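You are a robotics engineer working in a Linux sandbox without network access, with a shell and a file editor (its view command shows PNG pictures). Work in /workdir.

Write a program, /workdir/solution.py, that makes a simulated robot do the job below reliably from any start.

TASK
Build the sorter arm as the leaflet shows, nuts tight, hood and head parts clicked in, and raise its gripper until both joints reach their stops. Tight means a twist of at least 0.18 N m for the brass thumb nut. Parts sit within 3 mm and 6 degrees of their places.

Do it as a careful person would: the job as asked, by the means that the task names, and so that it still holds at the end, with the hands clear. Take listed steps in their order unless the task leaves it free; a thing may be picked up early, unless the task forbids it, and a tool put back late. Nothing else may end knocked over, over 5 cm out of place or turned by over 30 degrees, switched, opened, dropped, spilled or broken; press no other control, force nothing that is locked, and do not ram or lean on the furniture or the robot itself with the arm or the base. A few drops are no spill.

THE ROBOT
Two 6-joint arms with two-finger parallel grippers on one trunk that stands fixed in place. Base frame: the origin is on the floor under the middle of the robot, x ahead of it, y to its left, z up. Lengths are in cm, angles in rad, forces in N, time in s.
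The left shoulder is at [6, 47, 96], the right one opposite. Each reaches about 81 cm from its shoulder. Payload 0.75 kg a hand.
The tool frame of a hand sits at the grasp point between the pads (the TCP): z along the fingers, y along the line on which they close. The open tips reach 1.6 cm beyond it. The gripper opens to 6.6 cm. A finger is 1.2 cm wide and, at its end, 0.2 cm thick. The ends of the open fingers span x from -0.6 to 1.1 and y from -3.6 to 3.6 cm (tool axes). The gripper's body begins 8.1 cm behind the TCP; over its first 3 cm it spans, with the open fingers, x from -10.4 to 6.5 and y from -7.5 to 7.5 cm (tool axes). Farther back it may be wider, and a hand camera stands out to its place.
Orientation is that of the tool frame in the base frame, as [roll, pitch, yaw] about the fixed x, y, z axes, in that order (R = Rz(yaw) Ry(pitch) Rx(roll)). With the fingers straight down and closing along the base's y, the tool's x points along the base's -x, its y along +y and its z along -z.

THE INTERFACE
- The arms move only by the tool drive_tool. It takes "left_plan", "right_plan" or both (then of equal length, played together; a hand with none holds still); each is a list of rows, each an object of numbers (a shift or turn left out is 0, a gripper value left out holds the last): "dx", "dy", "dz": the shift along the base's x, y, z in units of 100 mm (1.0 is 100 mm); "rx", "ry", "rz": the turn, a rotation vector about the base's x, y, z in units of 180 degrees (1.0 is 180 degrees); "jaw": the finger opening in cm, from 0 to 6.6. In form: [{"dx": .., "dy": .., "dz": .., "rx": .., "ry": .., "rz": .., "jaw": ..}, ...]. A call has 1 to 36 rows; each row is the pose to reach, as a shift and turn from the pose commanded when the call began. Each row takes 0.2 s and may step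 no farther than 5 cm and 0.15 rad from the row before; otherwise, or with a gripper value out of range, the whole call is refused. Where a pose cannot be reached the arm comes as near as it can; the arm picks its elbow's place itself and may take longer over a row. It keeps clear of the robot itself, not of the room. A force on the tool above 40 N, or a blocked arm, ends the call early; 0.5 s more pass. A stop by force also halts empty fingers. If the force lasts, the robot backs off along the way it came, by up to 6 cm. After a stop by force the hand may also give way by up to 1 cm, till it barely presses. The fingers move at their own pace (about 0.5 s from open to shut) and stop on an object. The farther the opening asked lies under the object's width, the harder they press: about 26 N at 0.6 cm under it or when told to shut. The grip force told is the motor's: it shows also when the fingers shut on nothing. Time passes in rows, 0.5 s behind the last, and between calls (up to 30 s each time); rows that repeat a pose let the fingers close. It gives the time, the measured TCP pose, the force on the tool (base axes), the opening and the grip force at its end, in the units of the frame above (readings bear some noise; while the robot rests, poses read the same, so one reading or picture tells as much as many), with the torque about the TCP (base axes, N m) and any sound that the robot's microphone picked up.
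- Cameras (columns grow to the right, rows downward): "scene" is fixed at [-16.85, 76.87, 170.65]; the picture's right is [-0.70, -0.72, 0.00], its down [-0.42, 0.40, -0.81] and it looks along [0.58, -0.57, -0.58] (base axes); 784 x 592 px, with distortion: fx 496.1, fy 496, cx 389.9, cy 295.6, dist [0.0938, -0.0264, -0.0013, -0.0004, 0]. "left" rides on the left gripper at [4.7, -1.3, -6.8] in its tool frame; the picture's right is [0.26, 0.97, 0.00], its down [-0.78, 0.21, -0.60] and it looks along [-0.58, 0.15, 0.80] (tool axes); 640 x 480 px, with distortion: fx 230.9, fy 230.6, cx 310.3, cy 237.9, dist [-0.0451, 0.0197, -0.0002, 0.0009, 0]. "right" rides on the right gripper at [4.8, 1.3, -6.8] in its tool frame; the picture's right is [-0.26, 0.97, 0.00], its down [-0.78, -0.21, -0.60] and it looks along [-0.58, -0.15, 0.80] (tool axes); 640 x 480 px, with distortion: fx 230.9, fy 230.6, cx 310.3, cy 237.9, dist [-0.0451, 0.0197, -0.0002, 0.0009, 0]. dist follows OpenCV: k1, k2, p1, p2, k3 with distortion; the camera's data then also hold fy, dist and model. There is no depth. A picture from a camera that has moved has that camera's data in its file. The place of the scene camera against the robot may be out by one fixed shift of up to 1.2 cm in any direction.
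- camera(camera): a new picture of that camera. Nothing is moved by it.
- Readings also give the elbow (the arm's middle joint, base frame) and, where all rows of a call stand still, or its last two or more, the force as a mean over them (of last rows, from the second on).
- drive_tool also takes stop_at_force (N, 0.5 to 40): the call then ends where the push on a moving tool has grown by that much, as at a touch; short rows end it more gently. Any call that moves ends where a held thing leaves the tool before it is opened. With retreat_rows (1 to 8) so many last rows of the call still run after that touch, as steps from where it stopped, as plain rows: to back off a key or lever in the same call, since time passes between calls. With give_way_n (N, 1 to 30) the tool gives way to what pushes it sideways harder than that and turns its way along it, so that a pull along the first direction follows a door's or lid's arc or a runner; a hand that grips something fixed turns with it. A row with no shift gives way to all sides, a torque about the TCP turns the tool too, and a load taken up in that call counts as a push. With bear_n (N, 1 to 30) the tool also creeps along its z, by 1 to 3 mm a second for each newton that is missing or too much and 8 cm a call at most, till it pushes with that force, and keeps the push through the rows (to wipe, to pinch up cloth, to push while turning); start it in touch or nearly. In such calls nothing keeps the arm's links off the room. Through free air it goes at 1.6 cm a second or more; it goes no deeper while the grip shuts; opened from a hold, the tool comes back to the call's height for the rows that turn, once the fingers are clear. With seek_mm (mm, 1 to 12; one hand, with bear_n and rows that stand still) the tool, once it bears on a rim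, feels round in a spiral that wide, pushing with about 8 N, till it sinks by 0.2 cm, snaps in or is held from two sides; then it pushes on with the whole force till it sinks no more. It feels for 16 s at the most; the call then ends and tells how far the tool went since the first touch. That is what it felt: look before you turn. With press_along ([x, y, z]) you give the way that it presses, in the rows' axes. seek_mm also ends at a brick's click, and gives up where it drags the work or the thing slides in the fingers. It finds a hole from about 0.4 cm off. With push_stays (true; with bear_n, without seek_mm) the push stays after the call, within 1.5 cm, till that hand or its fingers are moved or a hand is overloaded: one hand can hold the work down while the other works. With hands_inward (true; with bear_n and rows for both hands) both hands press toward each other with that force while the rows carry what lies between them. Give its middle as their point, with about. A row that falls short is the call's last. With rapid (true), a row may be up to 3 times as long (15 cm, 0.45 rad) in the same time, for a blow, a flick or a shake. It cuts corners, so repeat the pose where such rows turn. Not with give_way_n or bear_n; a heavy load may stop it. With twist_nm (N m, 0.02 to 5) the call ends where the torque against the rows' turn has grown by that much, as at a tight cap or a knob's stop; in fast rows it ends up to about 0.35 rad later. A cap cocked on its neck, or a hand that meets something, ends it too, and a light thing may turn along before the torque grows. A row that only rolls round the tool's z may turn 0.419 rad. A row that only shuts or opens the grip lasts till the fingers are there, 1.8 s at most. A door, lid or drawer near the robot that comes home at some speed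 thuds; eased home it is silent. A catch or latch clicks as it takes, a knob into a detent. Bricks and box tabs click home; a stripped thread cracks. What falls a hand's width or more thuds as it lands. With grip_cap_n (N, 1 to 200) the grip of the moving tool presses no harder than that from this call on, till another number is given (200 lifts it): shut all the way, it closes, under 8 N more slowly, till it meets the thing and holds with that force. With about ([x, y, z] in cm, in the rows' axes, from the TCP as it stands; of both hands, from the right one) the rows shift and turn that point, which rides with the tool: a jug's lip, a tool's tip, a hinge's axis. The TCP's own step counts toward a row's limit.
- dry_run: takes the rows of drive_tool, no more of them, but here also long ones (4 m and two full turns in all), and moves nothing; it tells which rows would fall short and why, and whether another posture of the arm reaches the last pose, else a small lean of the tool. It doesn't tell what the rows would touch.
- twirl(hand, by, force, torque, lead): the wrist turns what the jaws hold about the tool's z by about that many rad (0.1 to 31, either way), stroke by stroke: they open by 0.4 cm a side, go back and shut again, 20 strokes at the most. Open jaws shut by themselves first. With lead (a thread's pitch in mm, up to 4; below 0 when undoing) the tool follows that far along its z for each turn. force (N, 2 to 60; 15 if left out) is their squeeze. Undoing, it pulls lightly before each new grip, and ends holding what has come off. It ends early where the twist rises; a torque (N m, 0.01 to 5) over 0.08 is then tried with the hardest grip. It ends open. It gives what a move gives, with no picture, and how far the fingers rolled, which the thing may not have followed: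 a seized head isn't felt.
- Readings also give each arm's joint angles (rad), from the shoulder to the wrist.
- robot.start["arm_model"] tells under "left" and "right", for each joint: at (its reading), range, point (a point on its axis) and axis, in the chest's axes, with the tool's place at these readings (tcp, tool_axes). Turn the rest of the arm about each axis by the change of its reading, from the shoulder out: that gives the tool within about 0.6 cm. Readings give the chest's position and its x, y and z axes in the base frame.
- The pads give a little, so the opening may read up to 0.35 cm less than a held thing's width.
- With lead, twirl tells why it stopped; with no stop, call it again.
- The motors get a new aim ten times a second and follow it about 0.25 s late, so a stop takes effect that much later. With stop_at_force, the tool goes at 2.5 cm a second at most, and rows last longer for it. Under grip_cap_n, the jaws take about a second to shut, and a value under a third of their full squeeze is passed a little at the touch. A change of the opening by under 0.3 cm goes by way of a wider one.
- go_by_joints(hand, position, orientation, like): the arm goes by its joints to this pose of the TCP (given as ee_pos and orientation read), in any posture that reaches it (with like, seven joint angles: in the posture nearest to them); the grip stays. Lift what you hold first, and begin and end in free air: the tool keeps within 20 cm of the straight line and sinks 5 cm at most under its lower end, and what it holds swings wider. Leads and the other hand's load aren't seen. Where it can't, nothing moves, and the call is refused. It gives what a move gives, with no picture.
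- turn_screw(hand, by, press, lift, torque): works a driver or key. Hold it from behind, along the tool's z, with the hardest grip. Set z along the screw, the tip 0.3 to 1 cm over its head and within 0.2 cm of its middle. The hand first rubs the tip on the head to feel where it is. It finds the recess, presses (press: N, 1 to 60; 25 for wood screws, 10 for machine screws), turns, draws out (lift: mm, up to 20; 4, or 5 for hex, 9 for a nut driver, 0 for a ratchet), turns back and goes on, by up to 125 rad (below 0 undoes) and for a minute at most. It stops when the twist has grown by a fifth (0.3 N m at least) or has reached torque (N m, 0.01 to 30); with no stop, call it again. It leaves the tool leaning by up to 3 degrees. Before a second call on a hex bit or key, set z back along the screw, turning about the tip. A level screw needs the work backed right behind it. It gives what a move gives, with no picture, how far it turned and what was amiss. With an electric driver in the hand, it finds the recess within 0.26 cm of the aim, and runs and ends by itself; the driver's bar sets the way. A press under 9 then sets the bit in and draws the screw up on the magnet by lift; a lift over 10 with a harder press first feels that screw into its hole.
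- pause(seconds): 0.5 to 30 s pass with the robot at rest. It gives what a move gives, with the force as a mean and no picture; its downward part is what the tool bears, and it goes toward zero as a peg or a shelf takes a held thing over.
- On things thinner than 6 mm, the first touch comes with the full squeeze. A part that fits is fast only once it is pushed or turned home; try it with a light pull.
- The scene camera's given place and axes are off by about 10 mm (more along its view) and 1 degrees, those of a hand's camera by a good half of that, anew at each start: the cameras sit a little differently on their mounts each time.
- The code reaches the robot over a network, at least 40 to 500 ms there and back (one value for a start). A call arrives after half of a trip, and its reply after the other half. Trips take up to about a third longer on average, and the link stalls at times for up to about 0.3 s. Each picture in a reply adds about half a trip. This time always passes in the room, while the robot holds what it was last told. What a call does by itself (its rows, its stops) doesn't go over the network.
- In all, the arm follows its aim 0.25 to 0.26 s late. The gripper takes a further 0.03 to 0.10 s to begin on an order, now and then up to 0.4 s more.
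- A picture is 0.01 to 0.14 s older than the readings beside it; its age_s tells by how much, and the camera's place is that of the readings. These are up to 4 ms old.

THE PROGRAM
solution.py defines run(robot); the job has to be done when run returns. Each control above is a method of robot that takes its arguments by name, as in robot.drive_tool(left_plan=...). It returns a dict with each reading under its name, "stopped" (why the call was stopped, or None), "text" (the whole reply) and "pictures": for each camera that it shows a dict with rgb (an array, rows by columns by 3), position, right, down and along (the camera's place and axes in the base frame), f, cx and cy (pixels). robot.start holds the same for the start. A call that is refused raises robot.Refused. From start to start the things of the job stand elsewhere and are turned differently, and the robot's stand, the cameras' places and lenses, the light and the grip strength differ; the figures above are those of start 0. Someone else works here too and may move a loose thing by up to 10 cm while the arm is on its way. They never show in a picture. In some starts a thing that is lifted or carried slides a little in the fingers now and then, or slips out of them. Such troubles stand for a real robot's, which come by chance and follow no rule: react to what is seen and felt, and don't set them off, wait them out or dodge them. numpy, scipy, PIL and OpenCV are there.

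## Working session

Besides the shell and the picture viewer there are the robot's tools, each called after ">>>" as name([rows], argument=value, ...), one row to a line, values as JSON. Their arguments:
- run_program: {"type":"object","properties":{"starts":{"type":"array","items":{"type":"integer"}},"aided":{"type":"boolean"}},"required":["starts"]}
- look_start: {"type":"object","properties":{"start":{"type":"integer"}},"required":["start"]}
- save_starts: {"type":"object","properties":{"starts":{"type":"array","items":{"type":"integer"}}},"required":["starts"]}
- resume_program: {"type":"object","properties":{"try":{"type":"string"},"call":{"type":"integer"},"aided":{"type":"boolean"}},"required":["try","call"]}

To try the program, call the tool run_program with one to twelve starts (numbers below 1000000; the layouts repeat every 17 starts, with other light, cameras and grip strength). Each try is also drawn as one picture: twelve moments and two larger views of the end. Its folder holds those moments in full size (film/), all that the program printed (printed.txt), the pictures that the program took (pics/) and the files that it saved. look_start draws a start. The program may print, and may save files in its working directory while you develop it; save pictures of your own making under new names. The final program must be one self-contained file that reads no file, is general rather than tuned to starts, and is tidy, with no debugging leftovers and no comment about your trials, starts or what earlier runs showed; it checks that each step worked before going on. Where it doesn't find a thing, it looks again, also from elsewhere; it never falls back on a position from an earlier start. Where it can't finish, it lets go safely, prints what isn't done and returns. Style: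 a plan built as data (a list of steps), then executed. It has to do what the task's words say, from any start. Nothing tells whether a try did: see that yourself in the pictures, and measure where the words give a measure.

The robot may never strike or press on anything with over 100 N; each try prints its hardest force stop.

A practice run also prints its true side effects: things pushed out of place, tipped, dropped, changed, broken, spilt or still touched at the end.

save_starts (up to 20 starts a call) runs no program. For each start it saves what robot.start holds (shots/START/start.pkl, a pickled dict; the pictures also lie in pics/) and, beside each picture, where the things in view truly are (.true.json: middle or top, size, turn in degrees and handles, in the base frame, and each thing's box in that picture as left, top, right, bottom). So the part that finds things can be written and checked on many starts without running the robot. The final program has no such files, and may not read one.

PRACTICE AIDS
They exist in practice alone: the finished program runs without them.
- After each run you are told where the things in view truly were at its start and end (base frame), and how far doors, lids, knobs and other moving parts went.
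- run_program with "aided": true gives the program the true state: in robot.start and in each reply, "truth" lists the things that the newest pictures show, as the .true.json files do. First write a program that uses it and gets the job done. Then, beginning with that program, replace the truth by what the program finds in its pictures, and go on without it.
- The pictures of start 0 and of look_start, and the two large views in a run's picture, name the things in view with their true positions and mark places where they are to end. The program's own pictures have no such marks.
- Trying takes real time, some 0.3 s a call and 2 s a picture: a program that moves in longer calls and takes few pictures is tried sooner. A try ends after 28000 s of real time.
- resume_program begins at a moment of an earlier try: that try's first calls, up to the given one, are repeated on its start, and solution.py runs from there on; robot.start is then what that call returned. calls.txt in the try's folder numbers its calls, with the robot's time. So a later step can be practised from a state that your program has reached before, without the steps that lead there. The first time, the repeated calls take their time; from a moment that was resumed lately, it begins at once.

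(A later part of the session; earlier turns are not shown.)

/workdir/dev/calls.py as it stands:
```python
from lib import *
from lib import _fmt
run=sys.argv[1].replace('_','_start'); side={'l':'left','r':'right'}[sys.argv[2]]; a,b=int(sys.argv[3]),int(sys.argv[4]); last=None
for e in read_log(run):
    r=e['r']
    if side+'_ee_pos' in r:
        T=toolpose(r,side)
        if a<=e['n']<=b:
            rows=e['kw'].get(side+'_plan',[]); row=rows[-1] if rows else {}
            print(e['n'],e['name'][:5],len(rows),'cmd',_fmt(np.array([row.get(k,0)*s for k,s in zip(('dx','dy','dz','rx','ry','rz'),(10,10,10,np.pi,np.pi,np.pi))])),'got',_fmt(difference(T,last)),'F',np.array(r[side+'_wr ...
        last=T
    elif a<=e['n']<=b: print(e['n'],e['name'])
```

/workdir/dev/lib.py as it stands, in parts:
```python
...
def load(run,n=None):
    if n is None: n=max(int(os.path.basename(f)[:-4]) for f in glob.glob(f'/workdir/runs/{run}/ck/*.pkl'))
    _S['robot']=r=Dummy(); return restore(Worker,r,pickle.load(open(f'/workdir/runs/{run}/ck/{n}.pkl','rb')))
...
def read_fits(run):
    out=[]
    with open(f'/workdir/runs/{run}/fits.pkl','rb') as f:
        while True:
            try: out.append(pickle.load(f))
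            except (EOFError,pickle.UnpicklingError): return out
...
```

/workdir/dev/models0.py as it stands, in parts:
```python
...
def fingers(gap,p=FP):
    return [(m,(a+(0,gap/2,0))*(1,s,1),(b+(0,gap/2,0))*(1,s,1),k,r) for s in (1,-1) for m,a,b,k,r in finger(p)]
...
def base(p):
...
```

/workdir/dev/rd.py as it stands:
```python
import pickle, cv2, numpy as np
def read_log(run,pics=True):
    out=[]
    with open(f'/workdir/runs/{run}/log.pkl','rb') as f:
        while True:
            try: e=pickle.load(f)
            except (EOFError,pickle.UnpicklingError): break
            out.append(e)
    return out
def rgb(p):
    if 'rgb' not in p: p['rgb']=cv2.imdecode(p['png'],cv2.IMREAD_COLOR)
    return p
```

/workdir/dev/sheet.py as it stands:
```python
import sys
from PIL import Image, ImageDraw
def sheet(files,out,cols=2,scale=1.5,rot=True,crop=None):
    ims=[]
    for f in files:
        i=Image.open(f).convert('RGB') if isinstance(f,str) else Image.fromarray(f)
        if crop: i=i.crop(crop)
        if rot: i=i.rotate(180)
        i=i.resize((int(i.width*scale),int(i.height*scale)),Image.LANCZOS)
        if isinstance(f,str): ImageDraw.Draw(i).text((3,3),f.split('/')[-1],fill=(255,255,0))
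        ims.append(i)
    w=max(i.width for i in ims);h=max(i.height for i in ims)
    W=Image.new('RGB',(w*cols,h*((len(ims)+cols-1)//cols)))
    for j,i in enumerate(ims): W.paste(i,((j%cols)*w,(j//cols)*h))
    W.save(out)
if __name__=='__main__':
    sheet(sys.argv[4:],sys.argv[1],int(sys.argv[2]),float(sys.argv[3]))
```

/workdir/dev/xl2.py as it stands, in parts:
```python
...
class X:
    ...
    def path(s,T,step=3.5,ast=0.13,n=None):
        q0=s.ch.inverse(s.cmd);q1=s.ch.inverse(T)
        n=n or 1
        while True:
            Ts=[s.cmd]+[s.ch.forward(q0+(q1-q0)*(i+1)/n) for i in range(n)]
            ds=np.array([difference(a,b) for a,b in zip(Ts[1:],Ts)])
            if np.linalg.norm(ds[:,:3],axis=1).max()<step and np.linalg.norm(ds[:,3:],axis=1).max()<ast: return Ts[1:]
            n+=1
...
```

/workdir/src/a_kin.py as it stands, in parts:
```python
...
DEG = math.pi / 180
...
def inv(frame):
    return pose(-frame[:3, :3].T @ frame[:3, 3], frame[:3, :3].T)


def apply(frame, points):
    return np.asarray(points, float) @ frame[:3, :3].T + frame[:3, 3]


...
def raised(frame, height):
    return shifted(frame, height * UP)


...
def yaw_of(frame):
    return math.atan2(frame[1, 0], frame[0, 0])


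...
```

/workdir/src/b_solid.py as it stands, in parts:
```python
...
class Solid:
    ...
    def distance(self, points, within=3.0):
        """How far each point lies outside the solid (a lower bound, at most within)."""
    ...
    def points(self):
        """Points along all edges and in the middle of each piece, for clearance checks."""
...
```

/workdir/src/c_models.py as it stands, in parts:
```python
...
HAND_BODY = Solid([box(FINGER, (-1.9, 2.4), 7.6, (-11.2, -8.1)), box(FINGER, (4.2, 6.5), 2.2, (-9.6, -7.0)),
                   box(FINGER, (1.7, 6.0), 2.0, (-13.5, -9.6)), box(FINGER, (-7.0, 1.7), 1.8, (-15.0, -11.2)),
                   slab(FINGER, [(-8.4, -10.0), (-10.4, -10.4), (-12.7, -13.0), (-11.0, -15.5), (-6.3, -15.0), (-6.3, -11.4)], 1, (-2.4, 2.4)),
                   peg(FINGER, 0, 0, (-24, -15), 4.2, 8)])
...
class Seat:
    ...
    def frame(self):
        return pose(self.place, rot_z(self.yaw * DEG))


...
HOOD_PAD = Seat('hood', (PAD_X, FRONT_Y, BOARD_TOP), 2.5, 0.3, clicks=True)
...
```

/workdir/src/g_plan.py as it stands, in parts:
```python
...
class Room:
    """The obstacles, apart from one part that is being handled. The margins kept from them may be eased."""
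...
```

```bash
cd /workdir/dev; python - <<'E'
from lib import *
for run in ('022_start100','024_start114','024_start116','024_start112','024_start151'):
    L=read_log(run); out=[]
    for e in L:
        r=e['r']
        for s in ('left','right'):
            if s+'_gripper_force' in r and r[s+'_gripper_force']>3 and s+'_plan' in e['kw']: out.append(f"{e['n']}{s[0]}:{r[s+'_finger_gap']:.2f}/{r[s+'_gripper_force']:.0f}")
    print(run,' '.join(out[:40]))
import json
E
ls ../runs | wc -l; python - <<'E'
import sys; sys.path.insert(0,'/workdir/dev')
from lib import *
for run in sorted(glob.glob('/workdir/runs/0[01]*')):
    run=os.path.basename(run)
    try: L=read_log(run)
    except Exception: continue
    v=[e['r'][s+'_gripper_force'] for e in L for s in ('left','right') if s+'_gripper_force' in e['r']]
    if v and max(v)>5: print(run,round(max(v),1),end='; ')
E
```

```text
022_start100 32r:1.48/20 33r:0.00/16
024_start114 32r:1.51/25 33r:0.00/20
024_start116 31r:1.46/34 32r:1.46/33 34r:1.46/33 36r:1.46/33 38r:1.46/33 39r:1.46/33 40r:1.46/33 56l:1.45/33 57l:0.00/26 59l:0.00/26
024_start112 31r:1.50/21 32r:1.50/22 34r:1.50/21 36r:1.50/23 37r:1.50/22 38r:1.50/22 40r:1.50/22 41r:1.50/22 42r:1.50/22 59l:1.48/22 60l:1.48/22 62l:1.48/22 63l:1.48/22 65l:1.48/22 66l:1.48/22 68l:1.48/22 69l:1.48/22 70l:1.48/22 71l:1.48/22 72l:1.48/22 73l:1.48/22 86r:3.33/22 87r:3.33/22 89r:3.33/22 91r:3.33/22 92r:3.33/22 93r:3.33/22 95r:3.33/22 96r:3.33/22 97r:3.33/22 112l:4.93/22 113l:4.93/22 115l:4.93/22 117l:4.93/22 118l:4.93/22 119l:4.93/22 121l:4.93/22 122l:4.93/22 125l:4.90/22 126l:4.90/21
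024_start151 30r:1.49/26 31r:1.49/26 33r:1.49/25 35r:1.49/26 36r:1.49/26 37r:1.49/26 39r:1.49/26 40r:1.49/26 41r:1.49/26 42r:1.49/26 43r:1.49/26 44r:1.49/26 56r:3.32/26 57r:3.32/26 60r:3.32/26 61r:3.32/26 62r:3.32/26 72r:3.32/26 73r:3.32/26 76r:3.32/26 77r:3.32/26 78r:3.32/26 92r:3.33/26 93r:3.33/26 96r:3.33/27 97r:3.33/26 98r:3.33/26 109r:3.33/26 110r:0.01/20 138r:3.34/26 139r:3.34/26 142r:3.34/26 143r:3.34/26 144r:3.34/26 154r:3.35/26 155r:3.35/26 158r:3.35/26 159r:3.35/26 160r:3.35/26 171r:3.31/26
72
007_start16 26.0; 007_start4 26.2; 010_start16 33.8; 010_start20 33.1; 010_start21 33.4; 011_start16 32.7; 011_start21 33.4; 012_start16 33.1; 012_start21 33.7; 012_start24 32.3; 013_start16 33.7; 013_start21 33.9; 013_start24 33.2; 014_start16 33.5; 015_start1 27.6; 015_start16 33.6; 015_start5 25.7; 017_start1 27.4; 017_start11 33.6; 017_start16 33.9; 019_start1 27.6; 019_start11 33.5; 019_start15 34.1; 019_start16 33.8; 
```

```bash
cd /workdir/dev; python calls.py 024_113 l 327 363 | cut -c1-190; python calls.py 024_113 l 383 392 | cut -c1-190
```

```text
327 camera
328 go_by 0 cmd [0.0 0.0 0.0|0.0 0.0 0.0] got [-0.1 0.0 0.2|0.0 0.0 0.0] F [ 1.8 -0.8  0.5] g 3.51 {'hand': 'left', 'position': [58.439258046308794, 14.890586704650707, 89.84675142708238], '
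329 drive 3 cmd [0.0 0.0 0.0|0.0 0.0 0.0] got [-1.4 -1.1 0.3|-0.1 0.2 0.3] F [ 1.3 -1.6 -0.3] g 2.54 {'grip_cap_n': 10} 
330 drive 8 cmd [0.0 0.0 0.0|20.3 -15.9 -123.4] got [-10.8 -11.7 -0.8|8.4 -6.7 -68.1] F [-0.1 -0.4  0.5] g 0.64 {'twist_nm': 0.1} stopped in row 4 (left hand): the held thing left the tool; 
331 go_by 0 cmd [0.0 0.0 0.0|0.0 0.0 0.0] got [-0.3 -0.3 0.1|-0.1 0.0 -0.1] F [ 0.4 -0.4 -1.1] g 0.0 {'hand': 'left', 'position': [57.26151039254609, 13.580067781465736, 90.06062911960956], 
332 drive 3 cmd [0.0 0.0 0.0|0.0 0.0 0.0] got [-0.3 -0.3 0.6|0.0 0.0 0.0] F [-0.7  0.4 -1. ] g 3.48 {'grip_cap_n': 200} 
333 drive 4 cmd [-0.3 -0.9 30.9|-0.7 -1.0 -0.2] got [0.3 0.2 21.5|-0.1 -0.1 -0.0] F [ 0.3 -0.9 -0.7] g 3.48  
334 drive 5 cmd [0.0 0.0 0.0|-10.8 9.6 66.0] got [0.7 -0.9 3.9|-8.1 7.3 66.4] F [ 0.1  1.3 -1.4] g 3.48  
335 camera
336 drive 7 cmd [11.2 16.5 -47.5|1.4 1.1 1.8] got [10.4 14.1 -27.5|0.5 -0.5 1.7] F [-0.4  0.6  0.3] g 3.48  
337 go_by 0 cmd [0.0 0.0 0.0|0.0 0.0 0.0] got [1.6 -1.1 4.1|-0.4 -0.3 0.0] F [ 1.7 -1.2  1.5] g 3.48 {'hand': 'left', 'position': [58.46932766694307, 14.912022085389834, 89.5682826539185], '
338 drive 3 cmd [0.0 0.0 0.0|0.0 0.0 0.0] got [-0.9 -0.4 -1.0|-0.0 0.1 -0.0] F [ 2.3 -2.5  2.2] g 2.43 {'grip_cap_n': 200} 
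339 drive 5 cmd [0.0 0.0 0.0|0.3 -0.2 -1.7] got [0.0 0.0 0.0|-0.0 0.0 -1.2] F [-2.   0.4  0.8] g 2.42  
340 drive 5 cmd [0.0 0.0 0.0|0.3 -0.2 -1.7] got [-0.1 -0.2 0.0|0.2 -0.2 -1.8] F [ 3.2 -1.9  3.3] g 2.43  
341 drive 5 cmd [0.0 0.0 0.0|0.3 -0.2 -1.7] got [-0.1 -0.1 0.0|0.2 -0.2 -1.5] F [ 3.  -1.9  3.3] g 2.43  
342 drive 5 cmd [0.0 0.0 0.0|0.3 -0.2 -1.7] got [-0.2 -0.1 0.1|0.3 -0.0 -1.8] F [-4.   1.6  0.4] g 2.42  
343 drive 5 cmd [0.0 0.0 0.0|0.3 -0.2 -1.7] got [-0.1 0.0 0.0|0.3 -0.2 -1.7] F [ 0.2 -0.4  0.8] g 2.42  
344 drive 5 cmd [0.0 0.0 0.0|0.3 -0.2 -1.7] got [0.1 -0.1 -0.1|0.2 -0.1 -1.6] F [-0.8  0.5  1.8] g 2.42  
345 drive 5 cmd [0.0 0.0 0.0|0.3 -0.2 -1.7] got [-0.1 -0.1 0.0|0.2 -0.2 -1.7] F [-1.3  0.7  2.3] g 2.39  
346 drive 5 cmd [0.0 0.0 0.0|0.3 -0.2 -1.7] got [-0.1 -0.1 0.0|0.3 -0.2 -1.8] F [-1.7 -0.2  2.5] g 2.39  
347 drive 5 cmd [0.0 0.0 0.0|0.3 -0.2 -1.7] got [-0.2 0.0 0.0|0.1 -0.3 -1.7] F [-1.  -0.4  3. ] g 2.39  
348 drive 5 cmd [0.0 0.0 0.0|0.3 -0.2 -1.7] got [-0.1 0.0 0.0|0.3 -0.2 -1.5] F [-0.3 -1.4  3.1] g 2.39  
349 drive 5 cmd [0.0 0.0 0.0|0.3 -0.2 -1.7] got [-0.1 0.0 0.1|0.2 -0.1 -1.7] F [-1.5  0.1  2.9] g 2.39  
350 drive 5 cmd [0.0 0.0 0.0|0.3 -0.2 -1.7] got [-0.2 0.0 0.0|0.2 -0.2 -1.9] F [-3.9  1.2  1.6] g 2.39  
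351 drive 5 cmd [0.0 0.0 0.0|0.3 -0.2 -1.7] got [-0.1 0.0 0.0|0.3 -0.2 -1.8] F [-3.2  1.1  1.4] g 2.39  
352 drive 5 cmd [0.0 0.0 0.0|0.3 -0.2 -1.7] got [-0.1 0.0 0.0|0.2 -0.2 -1.4] F [-2.   0.5  1.6] g 2.39  
353 drive 5 cmd [0.0 0.0 0.0|0.3 -0.2 -1.7] got [-0.3 0.1 0.0|0.3 -0.1 -1.9] F [-7.6  4.2 -0.7] g 2.39  
354 drive 5 cmd [0.0 0.0 0.0|0.3 -0.2 -1.7] got [-0.2 -0.1 0.1|0.1 -0.4 -1.6] F [-7.7  3.9  0.1] g 2.38  
355 drive 5 cmd [0.0 0.0 0.0|0.3 -0.2 -1.7] got [-0.1 0.0 0.0|0.3 -0.1 -1.8] F [-6.4  3.7  0.8] g 2.38  
356 drive 5 cmd [0.0 0.0 0.0|0.3 -0.2 -1.7] got [-0.1 0.0 0.0|0.2 -0.1 -1.4] F [-8.1  3.6  1. ] g 2.37  
357 go_by 0 cmd [0.0 0.0 0.0|0.0 0.0 0.0] got [-0.1 0.0 0.0|0.0 0.0 0.0] F [-3.9  3.5 -1.5] g 2.37 {'hand': 'left', 'position': [58.22619524661266, 14.659042579192946, 90.03698945666142], 'l
358 drive 3 cmd [0.0 0.0 0.0|0.0 0.0 0.0] got [0.4 -0.5 1.1|-0.1 -0.0 0.0] F [ 0.1 -0.7 -0.7] g 3.47 {'grip_cap_n': 200} 
359 drive 3 cmd [0.0 0.0 0.0|0.0 0.0 0.0] got [-5.2 -8.9 2.0|-0.4 -0.2 -0.5] F [ 2.7 -3.6  0.8] g 0.0 {'grip_cap_n': 10} 
360 drive 3 cmd [0.0 0.0 0.0|0.0 0.0 0.0] got [-0.3 -0.1 -0.2|0.0 0.0 0.0] F [ 2.5 -1.3  0.9] g 3.5 {'grip_cap_n': 200} 
361 drive 4 cmd [-6.0 -11.2 33.2|-1.3 -1.1 -0.6] got [-0.7 -1.5 18.9|-0.0 -0.1 0.0] F [ 1.  -0.8 -2.3] g 3.5  
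362 drive 4 cmd [0.0 0.0 0.0|-5.2 4.6 28.8] got [0.3 -1.5 4.4|-4.4 3.5 28.7] F [ 7.1 -3.5 -0.8] g 3.5  
363 camera
383 drive 4 cmd [2.3 3.3 -30.4|0.1 0.2 0.5] got [1.0 2.0 -29.7|0.1 0.0 0.4] F [ 3.8 -1.2  0.9] g 3.51  
384 drive 7 cmd [0.7 0.1 2.0|-0.1 -0.2 0.1] got [0.9 0.5 3.6|-0.3 -0.4 0.2] F [-2.1  2.  -0.7] g 3.51  
385 go_by 0 cmd [0.0 0.0 0.0|0.0 0.0 0.0] got [1.9 -0.4 7.3|-0.1 -0.4 0.0] F [ 0.6 -0.1 -0.9] g 3.51 {'hand': 'left', 'position': [58.586309894957985, 14.887219259163814, 89.99964936888556],
386 drive 3 cmd [0.0 0.0 0.0|0.0 0.0 0.0] got [-0.9 -0.6 0.0|-0.1 0.1 -0.1] F [ 3.7 -1.7  2. ] g 2.44 {'grip_cap_n': 200} 
387 drive 5 cmd [0.0 0.0 0.0|0.3 -0.2 -1.7] got [0.0 -0.2 0.0|0.1 -0.0 -1.0] F [ 3.8 -1.8  1.4] g 2.41  
388 drive 5 cmd [0.0 0.0 0.0|0.3 -0.2 -1.7] got [-1.5 -5.1 3.0|0.1 -0.7 -2.8] F [ 2.5 -1.7  0.5] g 0.01  stopped in row 5 (left hand): the held thing left the tool; the commanded pose is now
389 go_by 0 cmd [0.0 0.0 0.0|0.0 0.0 0.0] got [0.4 -1.6 6.6|-0.3 -0.3 -0.0] F [-4.2  2.3 -0.7] g 0.01 {'hand': 'left', 'position': [58.44229419831388, 14.289985794161169, 90.79197280424314],
390 go_by 0 cmd [0.0 0.0 0.0|0.0 0.0 0.0] got [0.4 -0.6 5.4|-0.2 -0.2 0.0] F [-2.4  1.  -1.3] g 0.01 {'hand': 'left', 'position': [58.46122480968185, 14.142327041737605, 91.45578533733023], 
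391 drive 3 cmd [0.0 0.0 0.0|0.0 0.0 0.0] got [0.2 -0.1 0.4|0.0 0.0 0.0] F [ 0.2 -0.1  0.7] g 3.48 {'grip_cap_n': 200} 
392 drive 3 cmd [0.0 0.0 0.0|0.0 0.0 0.0] got [0.0 0.0 -0.1|0.0 0.0 0.0] F [ 0.8 -0.2  0.1] g 0.0 {'grip_cap_n': 10} 
```

```bash
cd /workdir/dev; python - <<'E'
from lib import *
F=read_fits('024_start113'); L={e['n']:e for e in read_log('024_start113')}
for f in F:
    if 360<=f['n']<=445 and f['tag']=='base':
        b=[t for t in L[f['n']]['r'].get('truth',[]) if t['name']=='sorter arm base']
        try:
            d=pickle.load(open(f"/workdir/runs/024_start113/ck/{f['n']}.look",'rb')); est=d['base']
        except Exception as e: est=None
        print(f['n'],f['side'],round(f['score'],2),round(f['merit'],2),int((f['telling']>0).sum()),len(f['telling']),b and (b[0]['centre'],b[0]['yaw']),est is not None and (est[:3,3],round(yaw_of(est)/DEG,1)))
E
```

```text
363 left 0.45 0.47 591 726 ([51.5, 1.1, 81.4], -90.0) (array([51.82,  1.22, 75.61]), -89.8)
371 left 0.45 0.49 590 696 ([51.5, 1.1, 81.4], -90.0) (array([51.84,  1.22, 75.62]), -89.8)
382 left 0.43 0.47 674 799 ([51.6, 1.1, 81.4], -90.0) (array([51.81,  1.23, 75.62]), -89.9)
396 left 0.44 0.46 664 796 ([51.8, 1.2, 81.4], -91.0) (array([51.87,  1.22, 75.63]), -89.9)
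407 left 0.08 0.11 613 742 ([51.9, 1.2, 81.4], -91.0) (array([52.13,  1.26, 75.6 ]), -90.1)
421 left 0.09 0.13 678 809 ([52.1, 1.2, 81.4], -92.0) (array([52.13,  1.26, 75.6 ]), -90.1)
422 left 0.07 0.1 666 810 ([52.1, 1.2, 81.4], -92.0) (array([52.13,  1.26, 75.6 ]), -90.1)
423 right 0.84 0.88 116 172 ([52.1, 1.2, 81.4], -92.0) (array([52.13,  1.26, 75.6 ]), -90.1)
425 left 0.16 0.21 527 694 ([52.1, 1.2, 81.4], -92.0) (array([52.13,  1.26, 75.6 ]), -90.1)
437 left 0.07 0.2 251 393 ([52.1, 1.2, 81.4], -92.0) (array([52.13,  1.26, 75.6 ]), -90.1)
438 left 0.06 0.19 249 392 ([52.1, 1.2, 81.4], -92.0) (array([52.13,  1.26, 75.6 ]), -90.1)
439 right 0.84 0.88 116 172 ([52.1, 1.2, 81.4], -92.0) (array([52.13,  1.26, 75.6 ]), -90.1)
441 left 0.04 0.19 251 394 ([52.1, 1.2, 81.4], -92.0) (array([52.13,  1.26, 75.6 ]), -90.1)
445 left 0.05 0.18 240 378 ([52.1, 1.2, 81.4], -92.0) (array([52.13,  1.26, 75.6 ]), -90.1)
```

```bash
cd /workdir/dev; cat slide.py; cat x1.py | head -60; cat ../runs/025_start116/printed.txt | cut -c1-220 | head -50
```

```text
from lib import *
for run in sorted(glob.glob('/workdir/runs/'+sys.argv[1]+'*')):
    run=os.path.basename(run); last={}; picks=0; out=[]
    for e in read_log(run):
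        r=e['r']
        if 'left_ee_pos' not in r or not r.get('truth'): continue
        for s in ('left','right'):
            T=toolpose(r,s); near=[t for t in r['truth'] if t['name'] in NAMES and norm(t['centre']-T[:3,3])<6]
            if r[s+'_gripper_force']>5 and r[s+'_finger_gap']>0.5 and near:
                if s in last: near=[t for t in near if t['name']==last[s][0]] or near
                t=min(near,key=lambda t:norm(t['centre']-apply(T,(0,0,1.5)))); p=apply(inv(T),t['centre'])
                if s in last and last[s][0]==t['name']:
                    age=last[s][3]+1
                    if norm(p-last[s][1])>0.3 and abs(r[s+'_wrist_force'][2])<4 and 'nut' not in t['name'] or age==1 and abs(t['tilt']-last[s][2])>3 and last[s][2]<3: out.append(f"{e['n']} {t['name']} age{age} {np.round(10*(p-last[s][1]))} tilt {last[s][2]}>{t['tilt']}")
                else: age=0; picks+=1
                last[s]=(t['name'],p,t['tilt'],age)
            else: last.pop(s,None)
    print(run,picks,'; '.join(out[:5]))


def run(robot):
    side = 'right'
    for k in range(9):
        r = robot.drive_tool(**{side + '_plan': [{'dz': 0.04}] * 2})
        c = robot.camera(camera=side)
        t = [(t['centre'], t.get('now')) for t in c['truth'] if t['name'] in ('wrist servo', 'forearm', 'upper arm')]
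        print(k, r[side + '_ee_pos'][2], r[side + '_wrist_force'], t, r.get('heard'))
0 139.3 83.71 1.47 33.8 [([35.5, -0.6, 80.1], 180.0, 0)] None
1 140.1 83.73 1.47 33.3 [([35.4, -0.5, 80.1], 180.0, 0)] None
2 141.0 83.85 1.47 32.9 [([35.3, -0.4, 80.3], 180.0, 1)] None
3 141.8 83.97 1.47 33.3 [([35.3, -0.3, 80.4], 180.0, 1)] None
4 142.7 84.03 1.47 33.1 [([35.2, -0.2, 80.4], 180.0, 1)] None
5 143.5 84.13 1.47 32.4 [([35.2, -0.2, 80.5], 180.0, 2)] None
6 144.3 84.23 1.61 0.3 [([35.7, -0.9, 80.2], -157.0, 4)] None
7 145.5 84.59 0.0 26.0 [([35.4, -1.3, 80.1], -158.0, 0)] stopped in row 1 (left hand): the held thing left the tool; the commanded pose is now the measured one
```

```bash
cd /workdir/dev; python slide.py 02 2>&1 | cut -c1-330; python calls.py 024_151 r 106 111 | cut -c1-200; python - <<'E'
from lib import *
for run,ns in (('024_start151',range(107,116)),('024_start114',range(31,37)),('022_start100',range(31,37)),('024_start116',range(55,62))):
    for e in read_log(run):
        if e['n'] in ns and e['r'].get('truth'):
            print(run,e['n'],e['r'].get('t'),e['r'].get('heard'),[(t['centre'],t['yaw'],t['tilt']) for t in e['r']['truth'] if t['name']==('battery pack' if '151' in run else 'turret servo')])
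E
```

```text
020_start11 2 112 brass thumb nut age1 [-0. -0. -0.] tilt 2>12
021_start15 1 
022_start100 1 
022_start101 38 35 turret servo age2 [ 5. -1. -0.] tilt 1>1; 57 turret servo age2 [5. 9. 0.] tilt 1>1; 121 large servo age2 [ 3. -2.  1.] tilt 0>1; 146 large servo age2 [ 0.  6. -0.] tilt 0>2; 168 servo strap age2 [6. 1. 0.] tilt 0>1
022_start102 38 34 turret servo age2 [-2. -6.  8.] tilt 2>1; 517 servo board age2 [ 3. -1.  8.] tilt 13>2; 561 board hood age2 [ 5. -0. -1.] tilt 0>8; 596 wrist servo age2 [6. 2. 0.] tilt 0>1; 624 wrist camera age2 [ 3. -3.  1.] tilt 0>6
022_start103 23 35 turret servo age2 [-6. -5.  2.] tilt 0>1; 58 turret servo age2 [-0.  6.  2.] tilt 0>0; 101 battery pack age2 [ 7. -3.  2.] tilt 0>2; 159 large servo age2 [-2.  4. -1.] tilt 0>2; 193 servo strap age2 [ 5.  1. -0.] tilt 0>1
022_start104 34 34 turret servo age2 [  6. -11.  -8.] tilt 0>0; 60 turret servo age2 [ 5.  5. -0.] tilt 0>1; 71 turret servo age10 [-1.  2. -3.] tilt 1>8; 82 turret servo age18 [-1.  2. -2.] tilt 0>7; 114 turret servo age38 [-5.  2. -2.] tilt 1>2
022_start105 38 74 turret servo age2 [ 7.  9. -3.] tilt 1>41; 75 turret servo age3 [-1.  0. -3.] tilt 41>1; 133 large servo age2 [-1. -4. -0.] tilt 0>1; 178 large servo age2 [-1.  3. -0.] tilt 0>1; 203 servo strap age2 [-5.  2. -2.] tilt 0>1
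022_start106 59 101 battery pack age2 [ 2. -2.  1.] tilt 0>0; 727 servo board age2 [-4. -5. -0.] tilt 3>1; 771 board hood age2 [-6. -1.  0.] tilt 0>7; 832 wrist camera age2 [3. 1. 1.] tilt 1>0
022_start107 54 33 turret servo age2 [ 5. 11. -0.] tilt 1>69; 34 turret servo age3 [  3. -10.  -3.] tilt 69>1; 62 turret servo age2 [ 4. -8. -1.] tilt 0>1; 145 turret servo age66 [-7. 10.  1.] tilt 1>1; 149 turret servo age69 [  7. -10.  -1.] tilt 1>6
023_start119 4 36 wrist servo age2 [ 5.  2. -0.] tilt 0>1; 62 wrist camera age2 [ 2. -3.  3.] tilt 0>1; 65 wrist camera age3 [ 2. -0. -3.] tilt 1>7; 182 wrist camera age2 [-1.  2.  3.] tilt 0>0; 210 claw gripper age2 [4. 4. 3.] tilt 0>1
023_start121 3 33 wrist servo age2 [ 6. -3. -2.] tilt 0>3; 53 wrist camera age2 [-4.  3. -2.] tilt 1>1; 73 claw gripper age1 [-1.  1.  9.] tilt 0>1; 75 claw gripper age2 [-4.  2. -0.] tilt 1>2
023_start124 3 36 wrist servo age2 [ 5.  3. -2.] tilt 0>1; 60 wrist camera age2 [3. 2. 1.] tilt 1>0
023_start125 3 35 wrist servo age2 [ -8. -11.  -7.] tilt 0>4; 64 wrist camera age2 [ 9. -4. -1.] tilt 0>1; 95 claw gripper age2 [ 9. -2.  0.] tilt 0>1
023_start134 6 34 wrist servo age2 [-1. -5. -1.] tilt 0>1; 55 wrist servo age2 [ 1.  5. -0.] tilt 0>2; 79 wrist camera age2 [-4. -3. -1.] tilt 0>1; 131 claw gripper age2 [7. 8. 0.] tilt 0>0; 153 claw gripper age2 [ 2.  5. -3.] tilt 0>0
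023_start135 3 34 wrist servo age2 [ 3. -2. -0.] tilt 0>1; 54 wrist camera age2 [3. 3. 2.] tilt 0>1
024_start108 35 33 turret servo age2 [ 2.  2. -1.] tilt 1>1; 84 battery pack age2 [-4.  3. -1.] tilt 0>0; 463 servo board age1 [-5.  1. -0.] tilt 8>8; 465 servo board age2 [-5. -0. -3.] tilt 8>0; 489 board hood age2 [13. -1. -5.] tilt 0>7
024_start109 62 56 turret servo age2 [-8.  6.  0.] tilt 0>22; 133 large servo age2 [-4.  3.  1.] tilt 0>1; 157 servo strap age2 [-2. -2.  1.] tilt 0>0; 182 servo strap age2 [-2. -4.  0.] tilt 0>0; 713 servo board age2 [ 1.  4. -7.] tilt 1>19
024_start110 36 34 turret servo age2 [ 4.  4. -3.] tilt 0>3; 61 turret servo age2 [3. 5. 1.] tilt 1>1; 138 large servo age2 [-1.  4. -1.] tilt 0>2; 164 servo strap age2 [ 2.  2. -2.] tilt 1>1; 502 servo board age2 [ 0. -5.  1.] tilt 0>47
024_start111 39 49 turret servo age2 [4. 6. 0.] tilt 0>1; 71 turret servo age2 [ 2. -4.  2.] tilt 0>1; 152 large servo age2 [-1.  4. -2.] tilt 0>2; 201 servo strap age2 [ 3.  1. -2.] tilt 0>1
024_start112 191 34 turret servo age2 [ 4.  1. -1.] tilt 0>1; 62 turret servo age2 [16.  8.  1.] tilt 1>28; 63 turret servo age3 [-3. -6. -3.] tilt 28>0; 115 large servo age2 [ 0. -3.  1.] tilt 0>1; 159 large servo age2 [ 9. -8. -1.] tilt 0>2
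024_start113 29 55 turret servo age2 [2. 1. 2.] tilt 0>1; 602 brass thumb nut age1 [-0. -1.  2.] tilt 0>8
024_start114 1 
024_start115 39 33 turret servo age2 [2. 4. 1.] tilt 0>0; 57 turret servo age2 [-4. -1.  0.] tilt 0>1; 85 battery pack age2 [-2.  0.  2.] tilt 0>1; 181 servo strap age2 [-3.  0. -1.] tilt 0>0; 493 board hood age2 [6. 3. 1.] tilt 0>1
024_start116 2 
024_start136 44 35 turret servo age2 [-3. -7.  8.] tilt 0>1; 65 turret servo age2 [-3. -1.  1.] tilt 1>22; 563 servo board age2 [-5.  2.  3.] tilt 13>1; 618 board hood age2 [ 5.  1. -0.] tilt 0>8; 666 wrist servo age2 [ 5.  2. -0.] tilt 0>1
024_start141 43 34 turret servo age2 [ 4. 10.  0.] tilt 0>69; 35 turret servo age3 [  4. -11.  -3.] tilt 69>1; 66 turret servo age2 [ 4. -8. -0.] tilt 1>1; 94 battery pack age2 [-3. -1.  2.] tilt 0>0; 118 large servo age2 [-1. -3.  4.] tilt 0>10
024_start151 8 33 turret servo age2 [-10.  10.  -1.] tilt 1>0
Traceback (most recent call last):
  File "/workdir/dev/slide.py", line 4, in <module>
    for e in read_log(run):
             ~~~~~~~~^^^^^
  File "/workdir/dev/rd.py", line 4, in read_log
    with open(f'/workdir/runs/{run}/log.pkl','rb') as f:
         ~~~~^^^^^^^^^^^^^^^^^^^^^^^^^^^^^^^^^^^^^
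FileNotFoundError: [Errno 2] No such file or directory: '/workdir/runs/025_start116/log.pkl'
106 drive 5 cmd [5.4 -1.7 -2.3|-0.2 -0.7 -0.0] got [0.4 -0.2 -3.3|0.1 0.1 0.1] F [-0.5  0.9  1.9] g 4.63  
107 drive 3 cmd [0.1 -0.5 -15.0|-0.1 -0.1 -0.1] got [-0.2 -0.4 -14.2|-0.0 -0.0 0.1] F [-1.7  0.6  2. ] g 4.63  
108 camera
109 drive 3 cmd [0.0 0.0 0.0|0.0 0.0 0.0] got [0.5 -0.1 -0.1|0.0 -0.0 -0.3] F [-0.7  0.1  2.3] g 3.33 {'grip_cap_n': 200} 
110 drive 6 cmd [2.0 -0.2 46.0|-0.1 -0.7 0.0] got [-0.5 0.3 39.5|0.1 0.0 0.2] F [ 0.  -0.1  0.4] g 0.01  stopped in row 6 (right hand): the held thing left the tool; the commanded pose is now the meas
111 go_by 0 cmd [0.0 0.0 0.0|0.0 0.0 0.0] got [0.0 0.0 0.0|0.0 0.0 0.0] F [-1.5  0.8 -1.1] g 0.01 {'hand': 'right', 'position': [28.787058408528743, -48.26776115371059, 81.4878568738237], 'like': [-0.
024_start151 107 222.5 None [([28.1, -47.7, 76.0], -33.0, 0)]
024_start151 108 None None [([28.1, -47.7, 76.0], -33.0, 0)]
024_start151 109 224.8 None [([28.2, -47.7, 76.0], -33.0, 0)]
024_start151 110 227.2 None [([28.3, -47.7, 76.0], -35.0, 0)]
024_start151 111 228.1 None [([28.3, -47.7, 76.0], -35.0, 0)]
024_start151 112 None None [([28.3, -47.7, 76.0], -35.0, 0)]
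024_start151 113 233.4 None [([28.3, -47.7, 76.0], -35.0, 0)]
024_start151 114 None None [([28.3, -47.7, 76.0], -35.0, 0)]
024_start151 115 238.1 None [([28.3, -47.7, 76.0], -35.0, 0)]
024_start114 31 None None [([41.8, -25.1, 78.0], 88.0, 0)]
024_start114 32 84.5 None [([41.8, -25.1, 78.0], 88.0, 0)]
024_start114 33 86.3 None [([39.5, -23.4, 77.6], 93.0, 60)]
024_start114 34 None None [([39.5, -23.4, 77.6], 93.0, 60)]
024_start114 35 None None [([39.5, -23.4, 77.6], 93.0, 60)]
024_start114 36 90.3 None [([39.5, -23.4, 77.6], 93.0, 60)]
022_start100 31 None None [([35.4, -20.6, 78.4], -146.0, 0)]
022_start100 32 71.6 None [([35.4, -20.6, 78.4], -146.0, 0)]
022_start100 33 73.4 None [([38.0, -25.8, 78.1], -163.0, 75)]
022_start100 34 None None [([38.0, -25.8, 78.1], -163.0, 75)]
022_start100 35 76.5 None [([38.0, -25.8, 78.1], -163.0, 75)]
022_start100 36 None None [([38.0, -25.8, 78.1], -163.0, 75)]
024_start116 55 None None [([35.5, -0.6, 80.1], 180.0, 0)]
024_start116 56 138.9 None [([35.5, -0.6, 80.1], 180.0, 0)]
024_start116 57 140.8 None [([15.4, 4.6, 47.5], -46.0, 160)]
024_start116 58 None None [([12.9, 4.6, 31.9], -103.0, 147)]
024_start116 59 141.8 thud, thud, thud [([-16.3, 23.1, 2.7], 74.0, 75)]
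024_start116 60 142.6 None [([-16.2, 23.1, 2.7], 74.0, 75)]
024_start116 61 None None [([-16.2, 23.1, 2.7], 74.0, 75)]
```

```bash
cd /workdir; grep -n "^[0-9]* hood" runs/02[24]*/notes.txt | cut -c1-120; awk '/hood right|hood left/{p=1} /wrist servo (right|left)/{p=0} p' runs/024_start115/notes.txt | cut -c1-150 | head -64
```

```text
runs/022_start101/notes.txt:634:497 hood right 180/30 4.60 
runs/022_start102/notes.txt:270:550 hood right 180/30 4.98 
runs/022_start104/notes.txt:267:585 hood right 180/30 4.76 
runs/022_start106/notes.txt:387:760 hood right 180/30 4.58 
runs/022_start107/notes.txt:481:1287 hood right 180/30 4.64 
runs/024_start108/notes.txt:243:477 hood right 180/30 4.70 
runs/024_start109/notes.txt:1005:724 hood right -0/-30 4.86 
runs/024_start110/notes.txt:260:522 hood right 180/30 4.68 
runs/024_start110/notes.txt:299:702 hood right -0/-30 4.73 
runs/024_start111/notes.txt:274:567 hood right 180/30 4.64 
runs/024_start112/notes.txt:1509:2428 hood right 180/30 4.65 
runs/024_start115/notes.txt:238:481 hood right 180/30 4.66 
runs/024_start115/notes.txt:277:639 hood right -0/-30 4.74 
runs/024_start136/notes.txt:295:603 hood right 180/25 5.21 
runs/024_start141/notes.txt:269:586 hood right -0/-30 4.91 
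481 hood right 180/30 4.66 
489  at 0.99 [-0.6 -1.2 1.1|0.3 -0.0 0.2]
492  held 0.99 [0.3 0.1 0.1|-0.3 0.1 0.2] -0.10
492 MARK 13 held
494   see 0.75 0.84 [-0.3 -2.6 39.3|-0.6 0.1 -0.1] T[0.0 -2.4 40.0|t1 0.0] F0
496   see 0.74 0.83 [0.5 -0.5 30.4|0.1 -0.2 0.1] T[1.0 -0.4 31.0|t0 0.0] F1
502   touch 0.78 0.75 [-1.2 -0.9 8.0|-0.2 0.2 -0.3] T[-1.0 -0.4 9.0|t1 0.0] F5
505   see 0.76 0.81 [-0.6 -0.4 30.8|-0.1 0.2 0.3] T[-0.4 -0.4 32.0|t1 0.0] F1
512   touch 0.78 0.75 [-0.7 -1.5 4.4|-0.5 0.4 -0.3] T[0.0 -0.4 5.0|t1 0.0] F6
517   see 0.73 0.83 [-0.1 1.4 31.1|0.2 0.1 -0.1] T[0.7 2.2 32.0|t0 0.0] F0
520   touch 0.71 0.74 [-0.2 1.2 20.6|0.2 0.2 0.1] T[0.1 1.6 21.0|t1 0.0] F6
523   see 0.75 0.84 [0.2 -0.1 31.7|0.0 0.2 -0.3] T[0.3 0.6 32.0|t1 0.0] F1
530   touch 0.81 0.75 [-0.4 -1.7 4.2|-0.5 0.4 -0.1] T[0.0 -1.4 5.0|t1 0.0] F4
535   see 0.75 0.85 [0.5 1.4 32.5|0.2 0.1 -0.0] T[1.3 1.6 33.0|t0 0.0] F0
541   touch 0.78 0.74 [-1.0 -1.6 8.5|-0.4 0.4 -0.1] T[-1.0 -0.4 10.0|t1 0.0] F9
546   see 0.75 0.83 [-0.2 -0.0 32.4|0.3 0.2 0.1] T[0.3 0.6 33.0|t1 0.0] F1
553   touch 0.77 0.75 [-1.1 -1.5 3.8|-0.3 0.3 -0.1] T[-1.0 -0.4 5.0|t1 0.0] F5
556   see 0.73 0.81 [-0.5 -0.3 31.7|-0.0 0.1 -0.0] T[0.3 0.6 32.0|t0 0.0] F2
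563   touch 0.76 0.74 [-1.3 -2.0 4.5|-0.5 0.3 0.0] T[-1.0 -1.4 5.0|t1 0.0] F6
564 TROUBLE hood in its place the hood does not go into its place
564 MARK 13 trouble
565 MARK 13 held
567   see 0.74 0.94 [0.6 1.2 40.6|0.0 -0.3 -0.1] T[1.1 1.6 41.0|t0 0.0] F1
569   see 0.73 0.84 [0.5 0.2 30.8|0.1 0.2 0.1] T[1.1 0.6 32.0|t0 0.0] F1
575   touch 0.82 0.73 [-0.9 -1.7 8.3|-0.9 0.0 -0.2] T[0.0 -1.4 9.0|t0 0.0] F8
579   see 0.73 0.82 [-0.5 0.6 30.7|-0.1 0.1 -0.0] T[0.1 0.6 31.0|t0 0.0] F2
585   touch 0.77 0.74 [-0.3 -1.3 8.3|-0.7 0.0 -0.3] T[0.0 -0.4 9.0|t0 0.0] F6
590   see 0.74 0.83 [1.0 -0.7 31.2|0.2 0.0 0.2] T[1.1 0.2 32.0|t0 0.0] F0
596   touch 0.81 0.74 [-0.9 -1.2 8.7|-1.0 0.1 -0.6] T[0.0 -0.4 9.0|t1 -1.0] F8
599   see 0.76 0.83 [-0.4 0.6 31.2|0.2 0.1 -0.1] T[-0.3 1.2 32.0|t0 0.0] F1
605   touch 0.78 0.74 [-1.6 -1.9 8.0|-0.5 0.0 0.1] T[-1.0 -1.4 9.0|t0 0.0] F9
609   see 0.72 0.81 [0.2 0.3 31.4|-0.1 -0.1 -0.0] T[0.7 1.2 32.0|t0 0.0] F2
612   touch 0.71 0.83 [-0.6 1.2 20.6|0.3 0.2 0.2] T[0.1 1.6 21.0|t0 0.0] F6
617   see 0.75 0.82 [-0.6 -0.3 31.8|-0.2 0.3 -0.1] T[0.3 0.6 33.0|t1 0.0] F1
624   touch 0.77 0.74 [-1.3 -1.5 8.3|-0.3 0.3 -0.0] T[-1.0 -0.4 9.0|t1 0.0] F11
628   see 0.74 0.85 [0.3 0.4 30.3|-0.1 -0.2 0.1] T[0.3 0.6 31.0|t0 0.0] F0
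631   touch 0.71 0.82 [0.0 1.0 20.6|0.1 0.3 0.0] T[1.1 1.6 21.0|t0 0.0] F6
632 TROUBLE hood in its place the hood does not go into its place
632 MARK 13 trouble
639 hood right -0/-30 4.74 
645  at 0.85 [0.6 1.0 1.2|-0.5 0.4 0.2]
648  held 0.89 [-1.2 -0.2 0.6|-0.3 2.6 0.0] -0.08
648 MARK 13 held
650   see 0.71 0.72 [-0.6 -0.6 40.8|0.3 2.6 -0.3] T[1.0 -0.4 41.4|t5 -1.0] F-0
652   see 0.78 0.70 [0.3 -0.7 29.0|-0.4 -0.0 -0.3] T[1.0 -0.4 29.4|t4 0.0] F0
660   touch 0.77 0.44 [-1.1 0.0 0.0|0.5 0.2 -0.3] T[-1.0 -0.3 0.4|t4 0.0] F4
664  done 0.61 [-0.8 -0.0 1.1|0.1 0.2 -0.4] T[0.1 0.6 2.0|t0 -1.0]
664 MARK 14 step
664 press hood left 20.00
669    !  heard=snap
669   push 0.40 [-2.00 3.70 10.20] [0.9 0.1 0.8|-0.1 -0.3 0.3]
670 MARK 15 step
```

```bash
cd /workdir; for r in runs/02[24]*; do echo "$r $(awk '/hood right|hood left/{p=1; printf "%s ", $4} /wrist servo (right|left)/{p=0} p && /touch|done/{printf "%s ", $0}' $r/notes.txt | sed -E 's/[0-9]+ +touch [^[]*\[([^|]*)\|[^]]*\] T\[[^]]*\] (F-?[0-9]+)/(\1 \2)/g; s/[0-9]+ +done [^[]*\[([^|]*)\|[^]]*\] T\[[^]]*\]/D(\1)/g' | cut -c1-330)"; done; cd dev; python - <<'E'
from lib import *
b=load('024_start115',492); arm=b.arms[1]; room=Room(b,arm.held)
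for h in (3,2.1,1.5,0.9,0.45,0):
    tool=raised(b.base.frame@HOOD_PAD.frame@inv(arm.in_hand),h)
    loc=inv(b.base.frame)@tool
    out=[]
    for nm,S in (('fing',fingers(4.8)),('body',HAND_BODY)):
        for t in room.things:
            if t.seat or t is b.base:
                P=apply(inv(t.frame)@tool,S.points); d=t.solid.distance(P,3); k=d.argmin()
                if d[k]<1.5: out.append((nm,t.kind.name if t.kind else 'base',round(d[k],2),apply(loc,S.points[k]).round(1).tolist(),S.points[k].round(1).tolist()))
    print(h,out)
E
```

```text
runs/022_start100 
runs/022_start101 180/30 (-0.8 0.2 -0.4 F8) D(0.5 -0.3 1.4) left 
runs/022_start102 180/30 (-0.8 0.6 -0.1 F6) D(0.3 -0.4 1.6) left 
runs/022_start103 
runs/022_start104 180/30 (-0.6 0.1 -0.1 F8) D(0.2 -0.4 1.4) right 
runs/022_start105 
runs/022_start106 180/30 (-0.2 -0.6 0.1 F9) D(0.5 -0.2 1.3) left 
runs/022_start107 180/30 (-2.9 0.2 -4.4 F4) D(0.1 -2.6 -5.4) left 
runs/024_start108 180/30 (-0.3 -0.1 -0.1 F6) D(0.3 -0.5 1.2) left 
runs/024_start109 -0/-30 (-0.5 0.1 0.2 F7) D(0.2 -0.3 1.7) left 
runs/024_start110 180/30 (-1.8 -1.3 4.7 F6) (-2.1 -1.2 8.9 F6) (-0.8 -1.4 8.7 F6) (-4.0 -2.0 6.8 F5) (-2.9 -1.3 7.0 F5) (-1.8 -0.7 8.7 F5) (-2.8 -1.8 5.9 F6) (-2.4 -1.7 5.4 F7) (-1.8 -1.5 8.8 F5) (-1.7 -0.9 4.4 F7) (-2.4 -1.5 5.3 F9) (-1.8 -1.1 5.0 F8) (-1.6 -1.4 8.7 F5) (-1.9 -1.2 9.1 F5) -0/-30 (-1.1 3.2 6.3 F9) (-1.1 0.8 0.3 F8) D(0.2 -0.3 2.1
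runs/024_start111 180/30 (-2.6 -1.3 4.2 F6) (-1.7 0.2 2.2 F7) D(-0.0 0.2 1.0) left 
runs/024_start112 180/30 (-0.4 -0.1 -0.2 F7) D(0.6 -0.7 2.0) left 
runs/024_start113 
runs/024_start114 
runs/024_start115 180/30 (-1.2 -0.9 8.0 F5) (-0.7 -1.5 4.4 F6) (-0.2 1.2 20.6 F6) (-0.4 -1.7 4.2 F4) (-1.0 -1.6 8.5 F9) (-1.1 -1.5 3.8 F5) (-1.3 -2.0 4.5 F6) (-0.9 -1.7 8.3 F8) (-0.3 -1.3 8.3 F6) (-0.9 -1.2 8.7 F8) (-1.6 -1.9 8.0 F9) (-0.6 1.2 20.6 F6) (-1.3 -1.5 8.3 F11) (0.0 1.0 20.6 F6) -0/-30 (-1.1 0.0 0.0 F4) D(-0.8 -0.0 1.1) left 
runs/024_start116 
runs/024_start136 180/25 (-2.0 2.7 6.6 F9) (-0.6 0.2 0.8 F4) D(0.9 0.6 1.7) left 
runs/024_start141 -0/-30 (-0.5 0.5 0.6 F6) D(-0.1 -0.3 1.8) right 
runs/024_start151 
3 [('fing', 'base', np.float64(0.39), [9.4, -1.1, 10.6], [-2.0, 4.9, -4.1])]
2.1 [('fing', 'base', np.float64(0.07), [9.8, -0.8, 10.0], [-2.2, 5.2, -4.6])]
1.5 [('fing', 'base', np.float64(0.03), [10.3, -0.6, 9.8], [-2.4, 5.4, -5.1]), ('body', 'base', np.float64(1.39), [11.3, -1.9, 12.6], [-1.9, 4.1, -8.1])]
0.9 [('fing', 'base', np.float64(-0.11), [9.7, -0.7, 9.3], [-1.8, 5.3, -4.9]), ('fing', 'servo board', np.float64(1.28), [4.9, -8.4, 4.6], [0.0, -2.4, 1.6]), ('body', 'base', np.float64(1.04), [7.6, 1.0, 14.2], [2.4, 7.0, -8.1])]
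0.45 [('fing', 'base', np.float64(-0.16), [9.1, -0.7, 9.0], [-1.3, 5.2, -4.8]), ('fing', 'servo board', np.float64(0.86), [4.9, -8.4, 4.1], [0.0, -2.4, 1.6]), ('body', 'base', np.float64(0.76), [7.6, 1.0, 13.7], [2.4, 7.0, -8.1])]
0 [('fing', 'base', np.float64(-0.03), [8.0, -0.9, 8.9], [-0.1, 5.1, -4.5]), ('fing', 'servo board', np.float64(0.86), [4.4, -8.4, 3.9], [0.5, -2.4, 1.6]), ('body', 'base', np.float64(0.49), [7.6, 1.0, 13.3], [2.4, 7.0, -8.1])]
```

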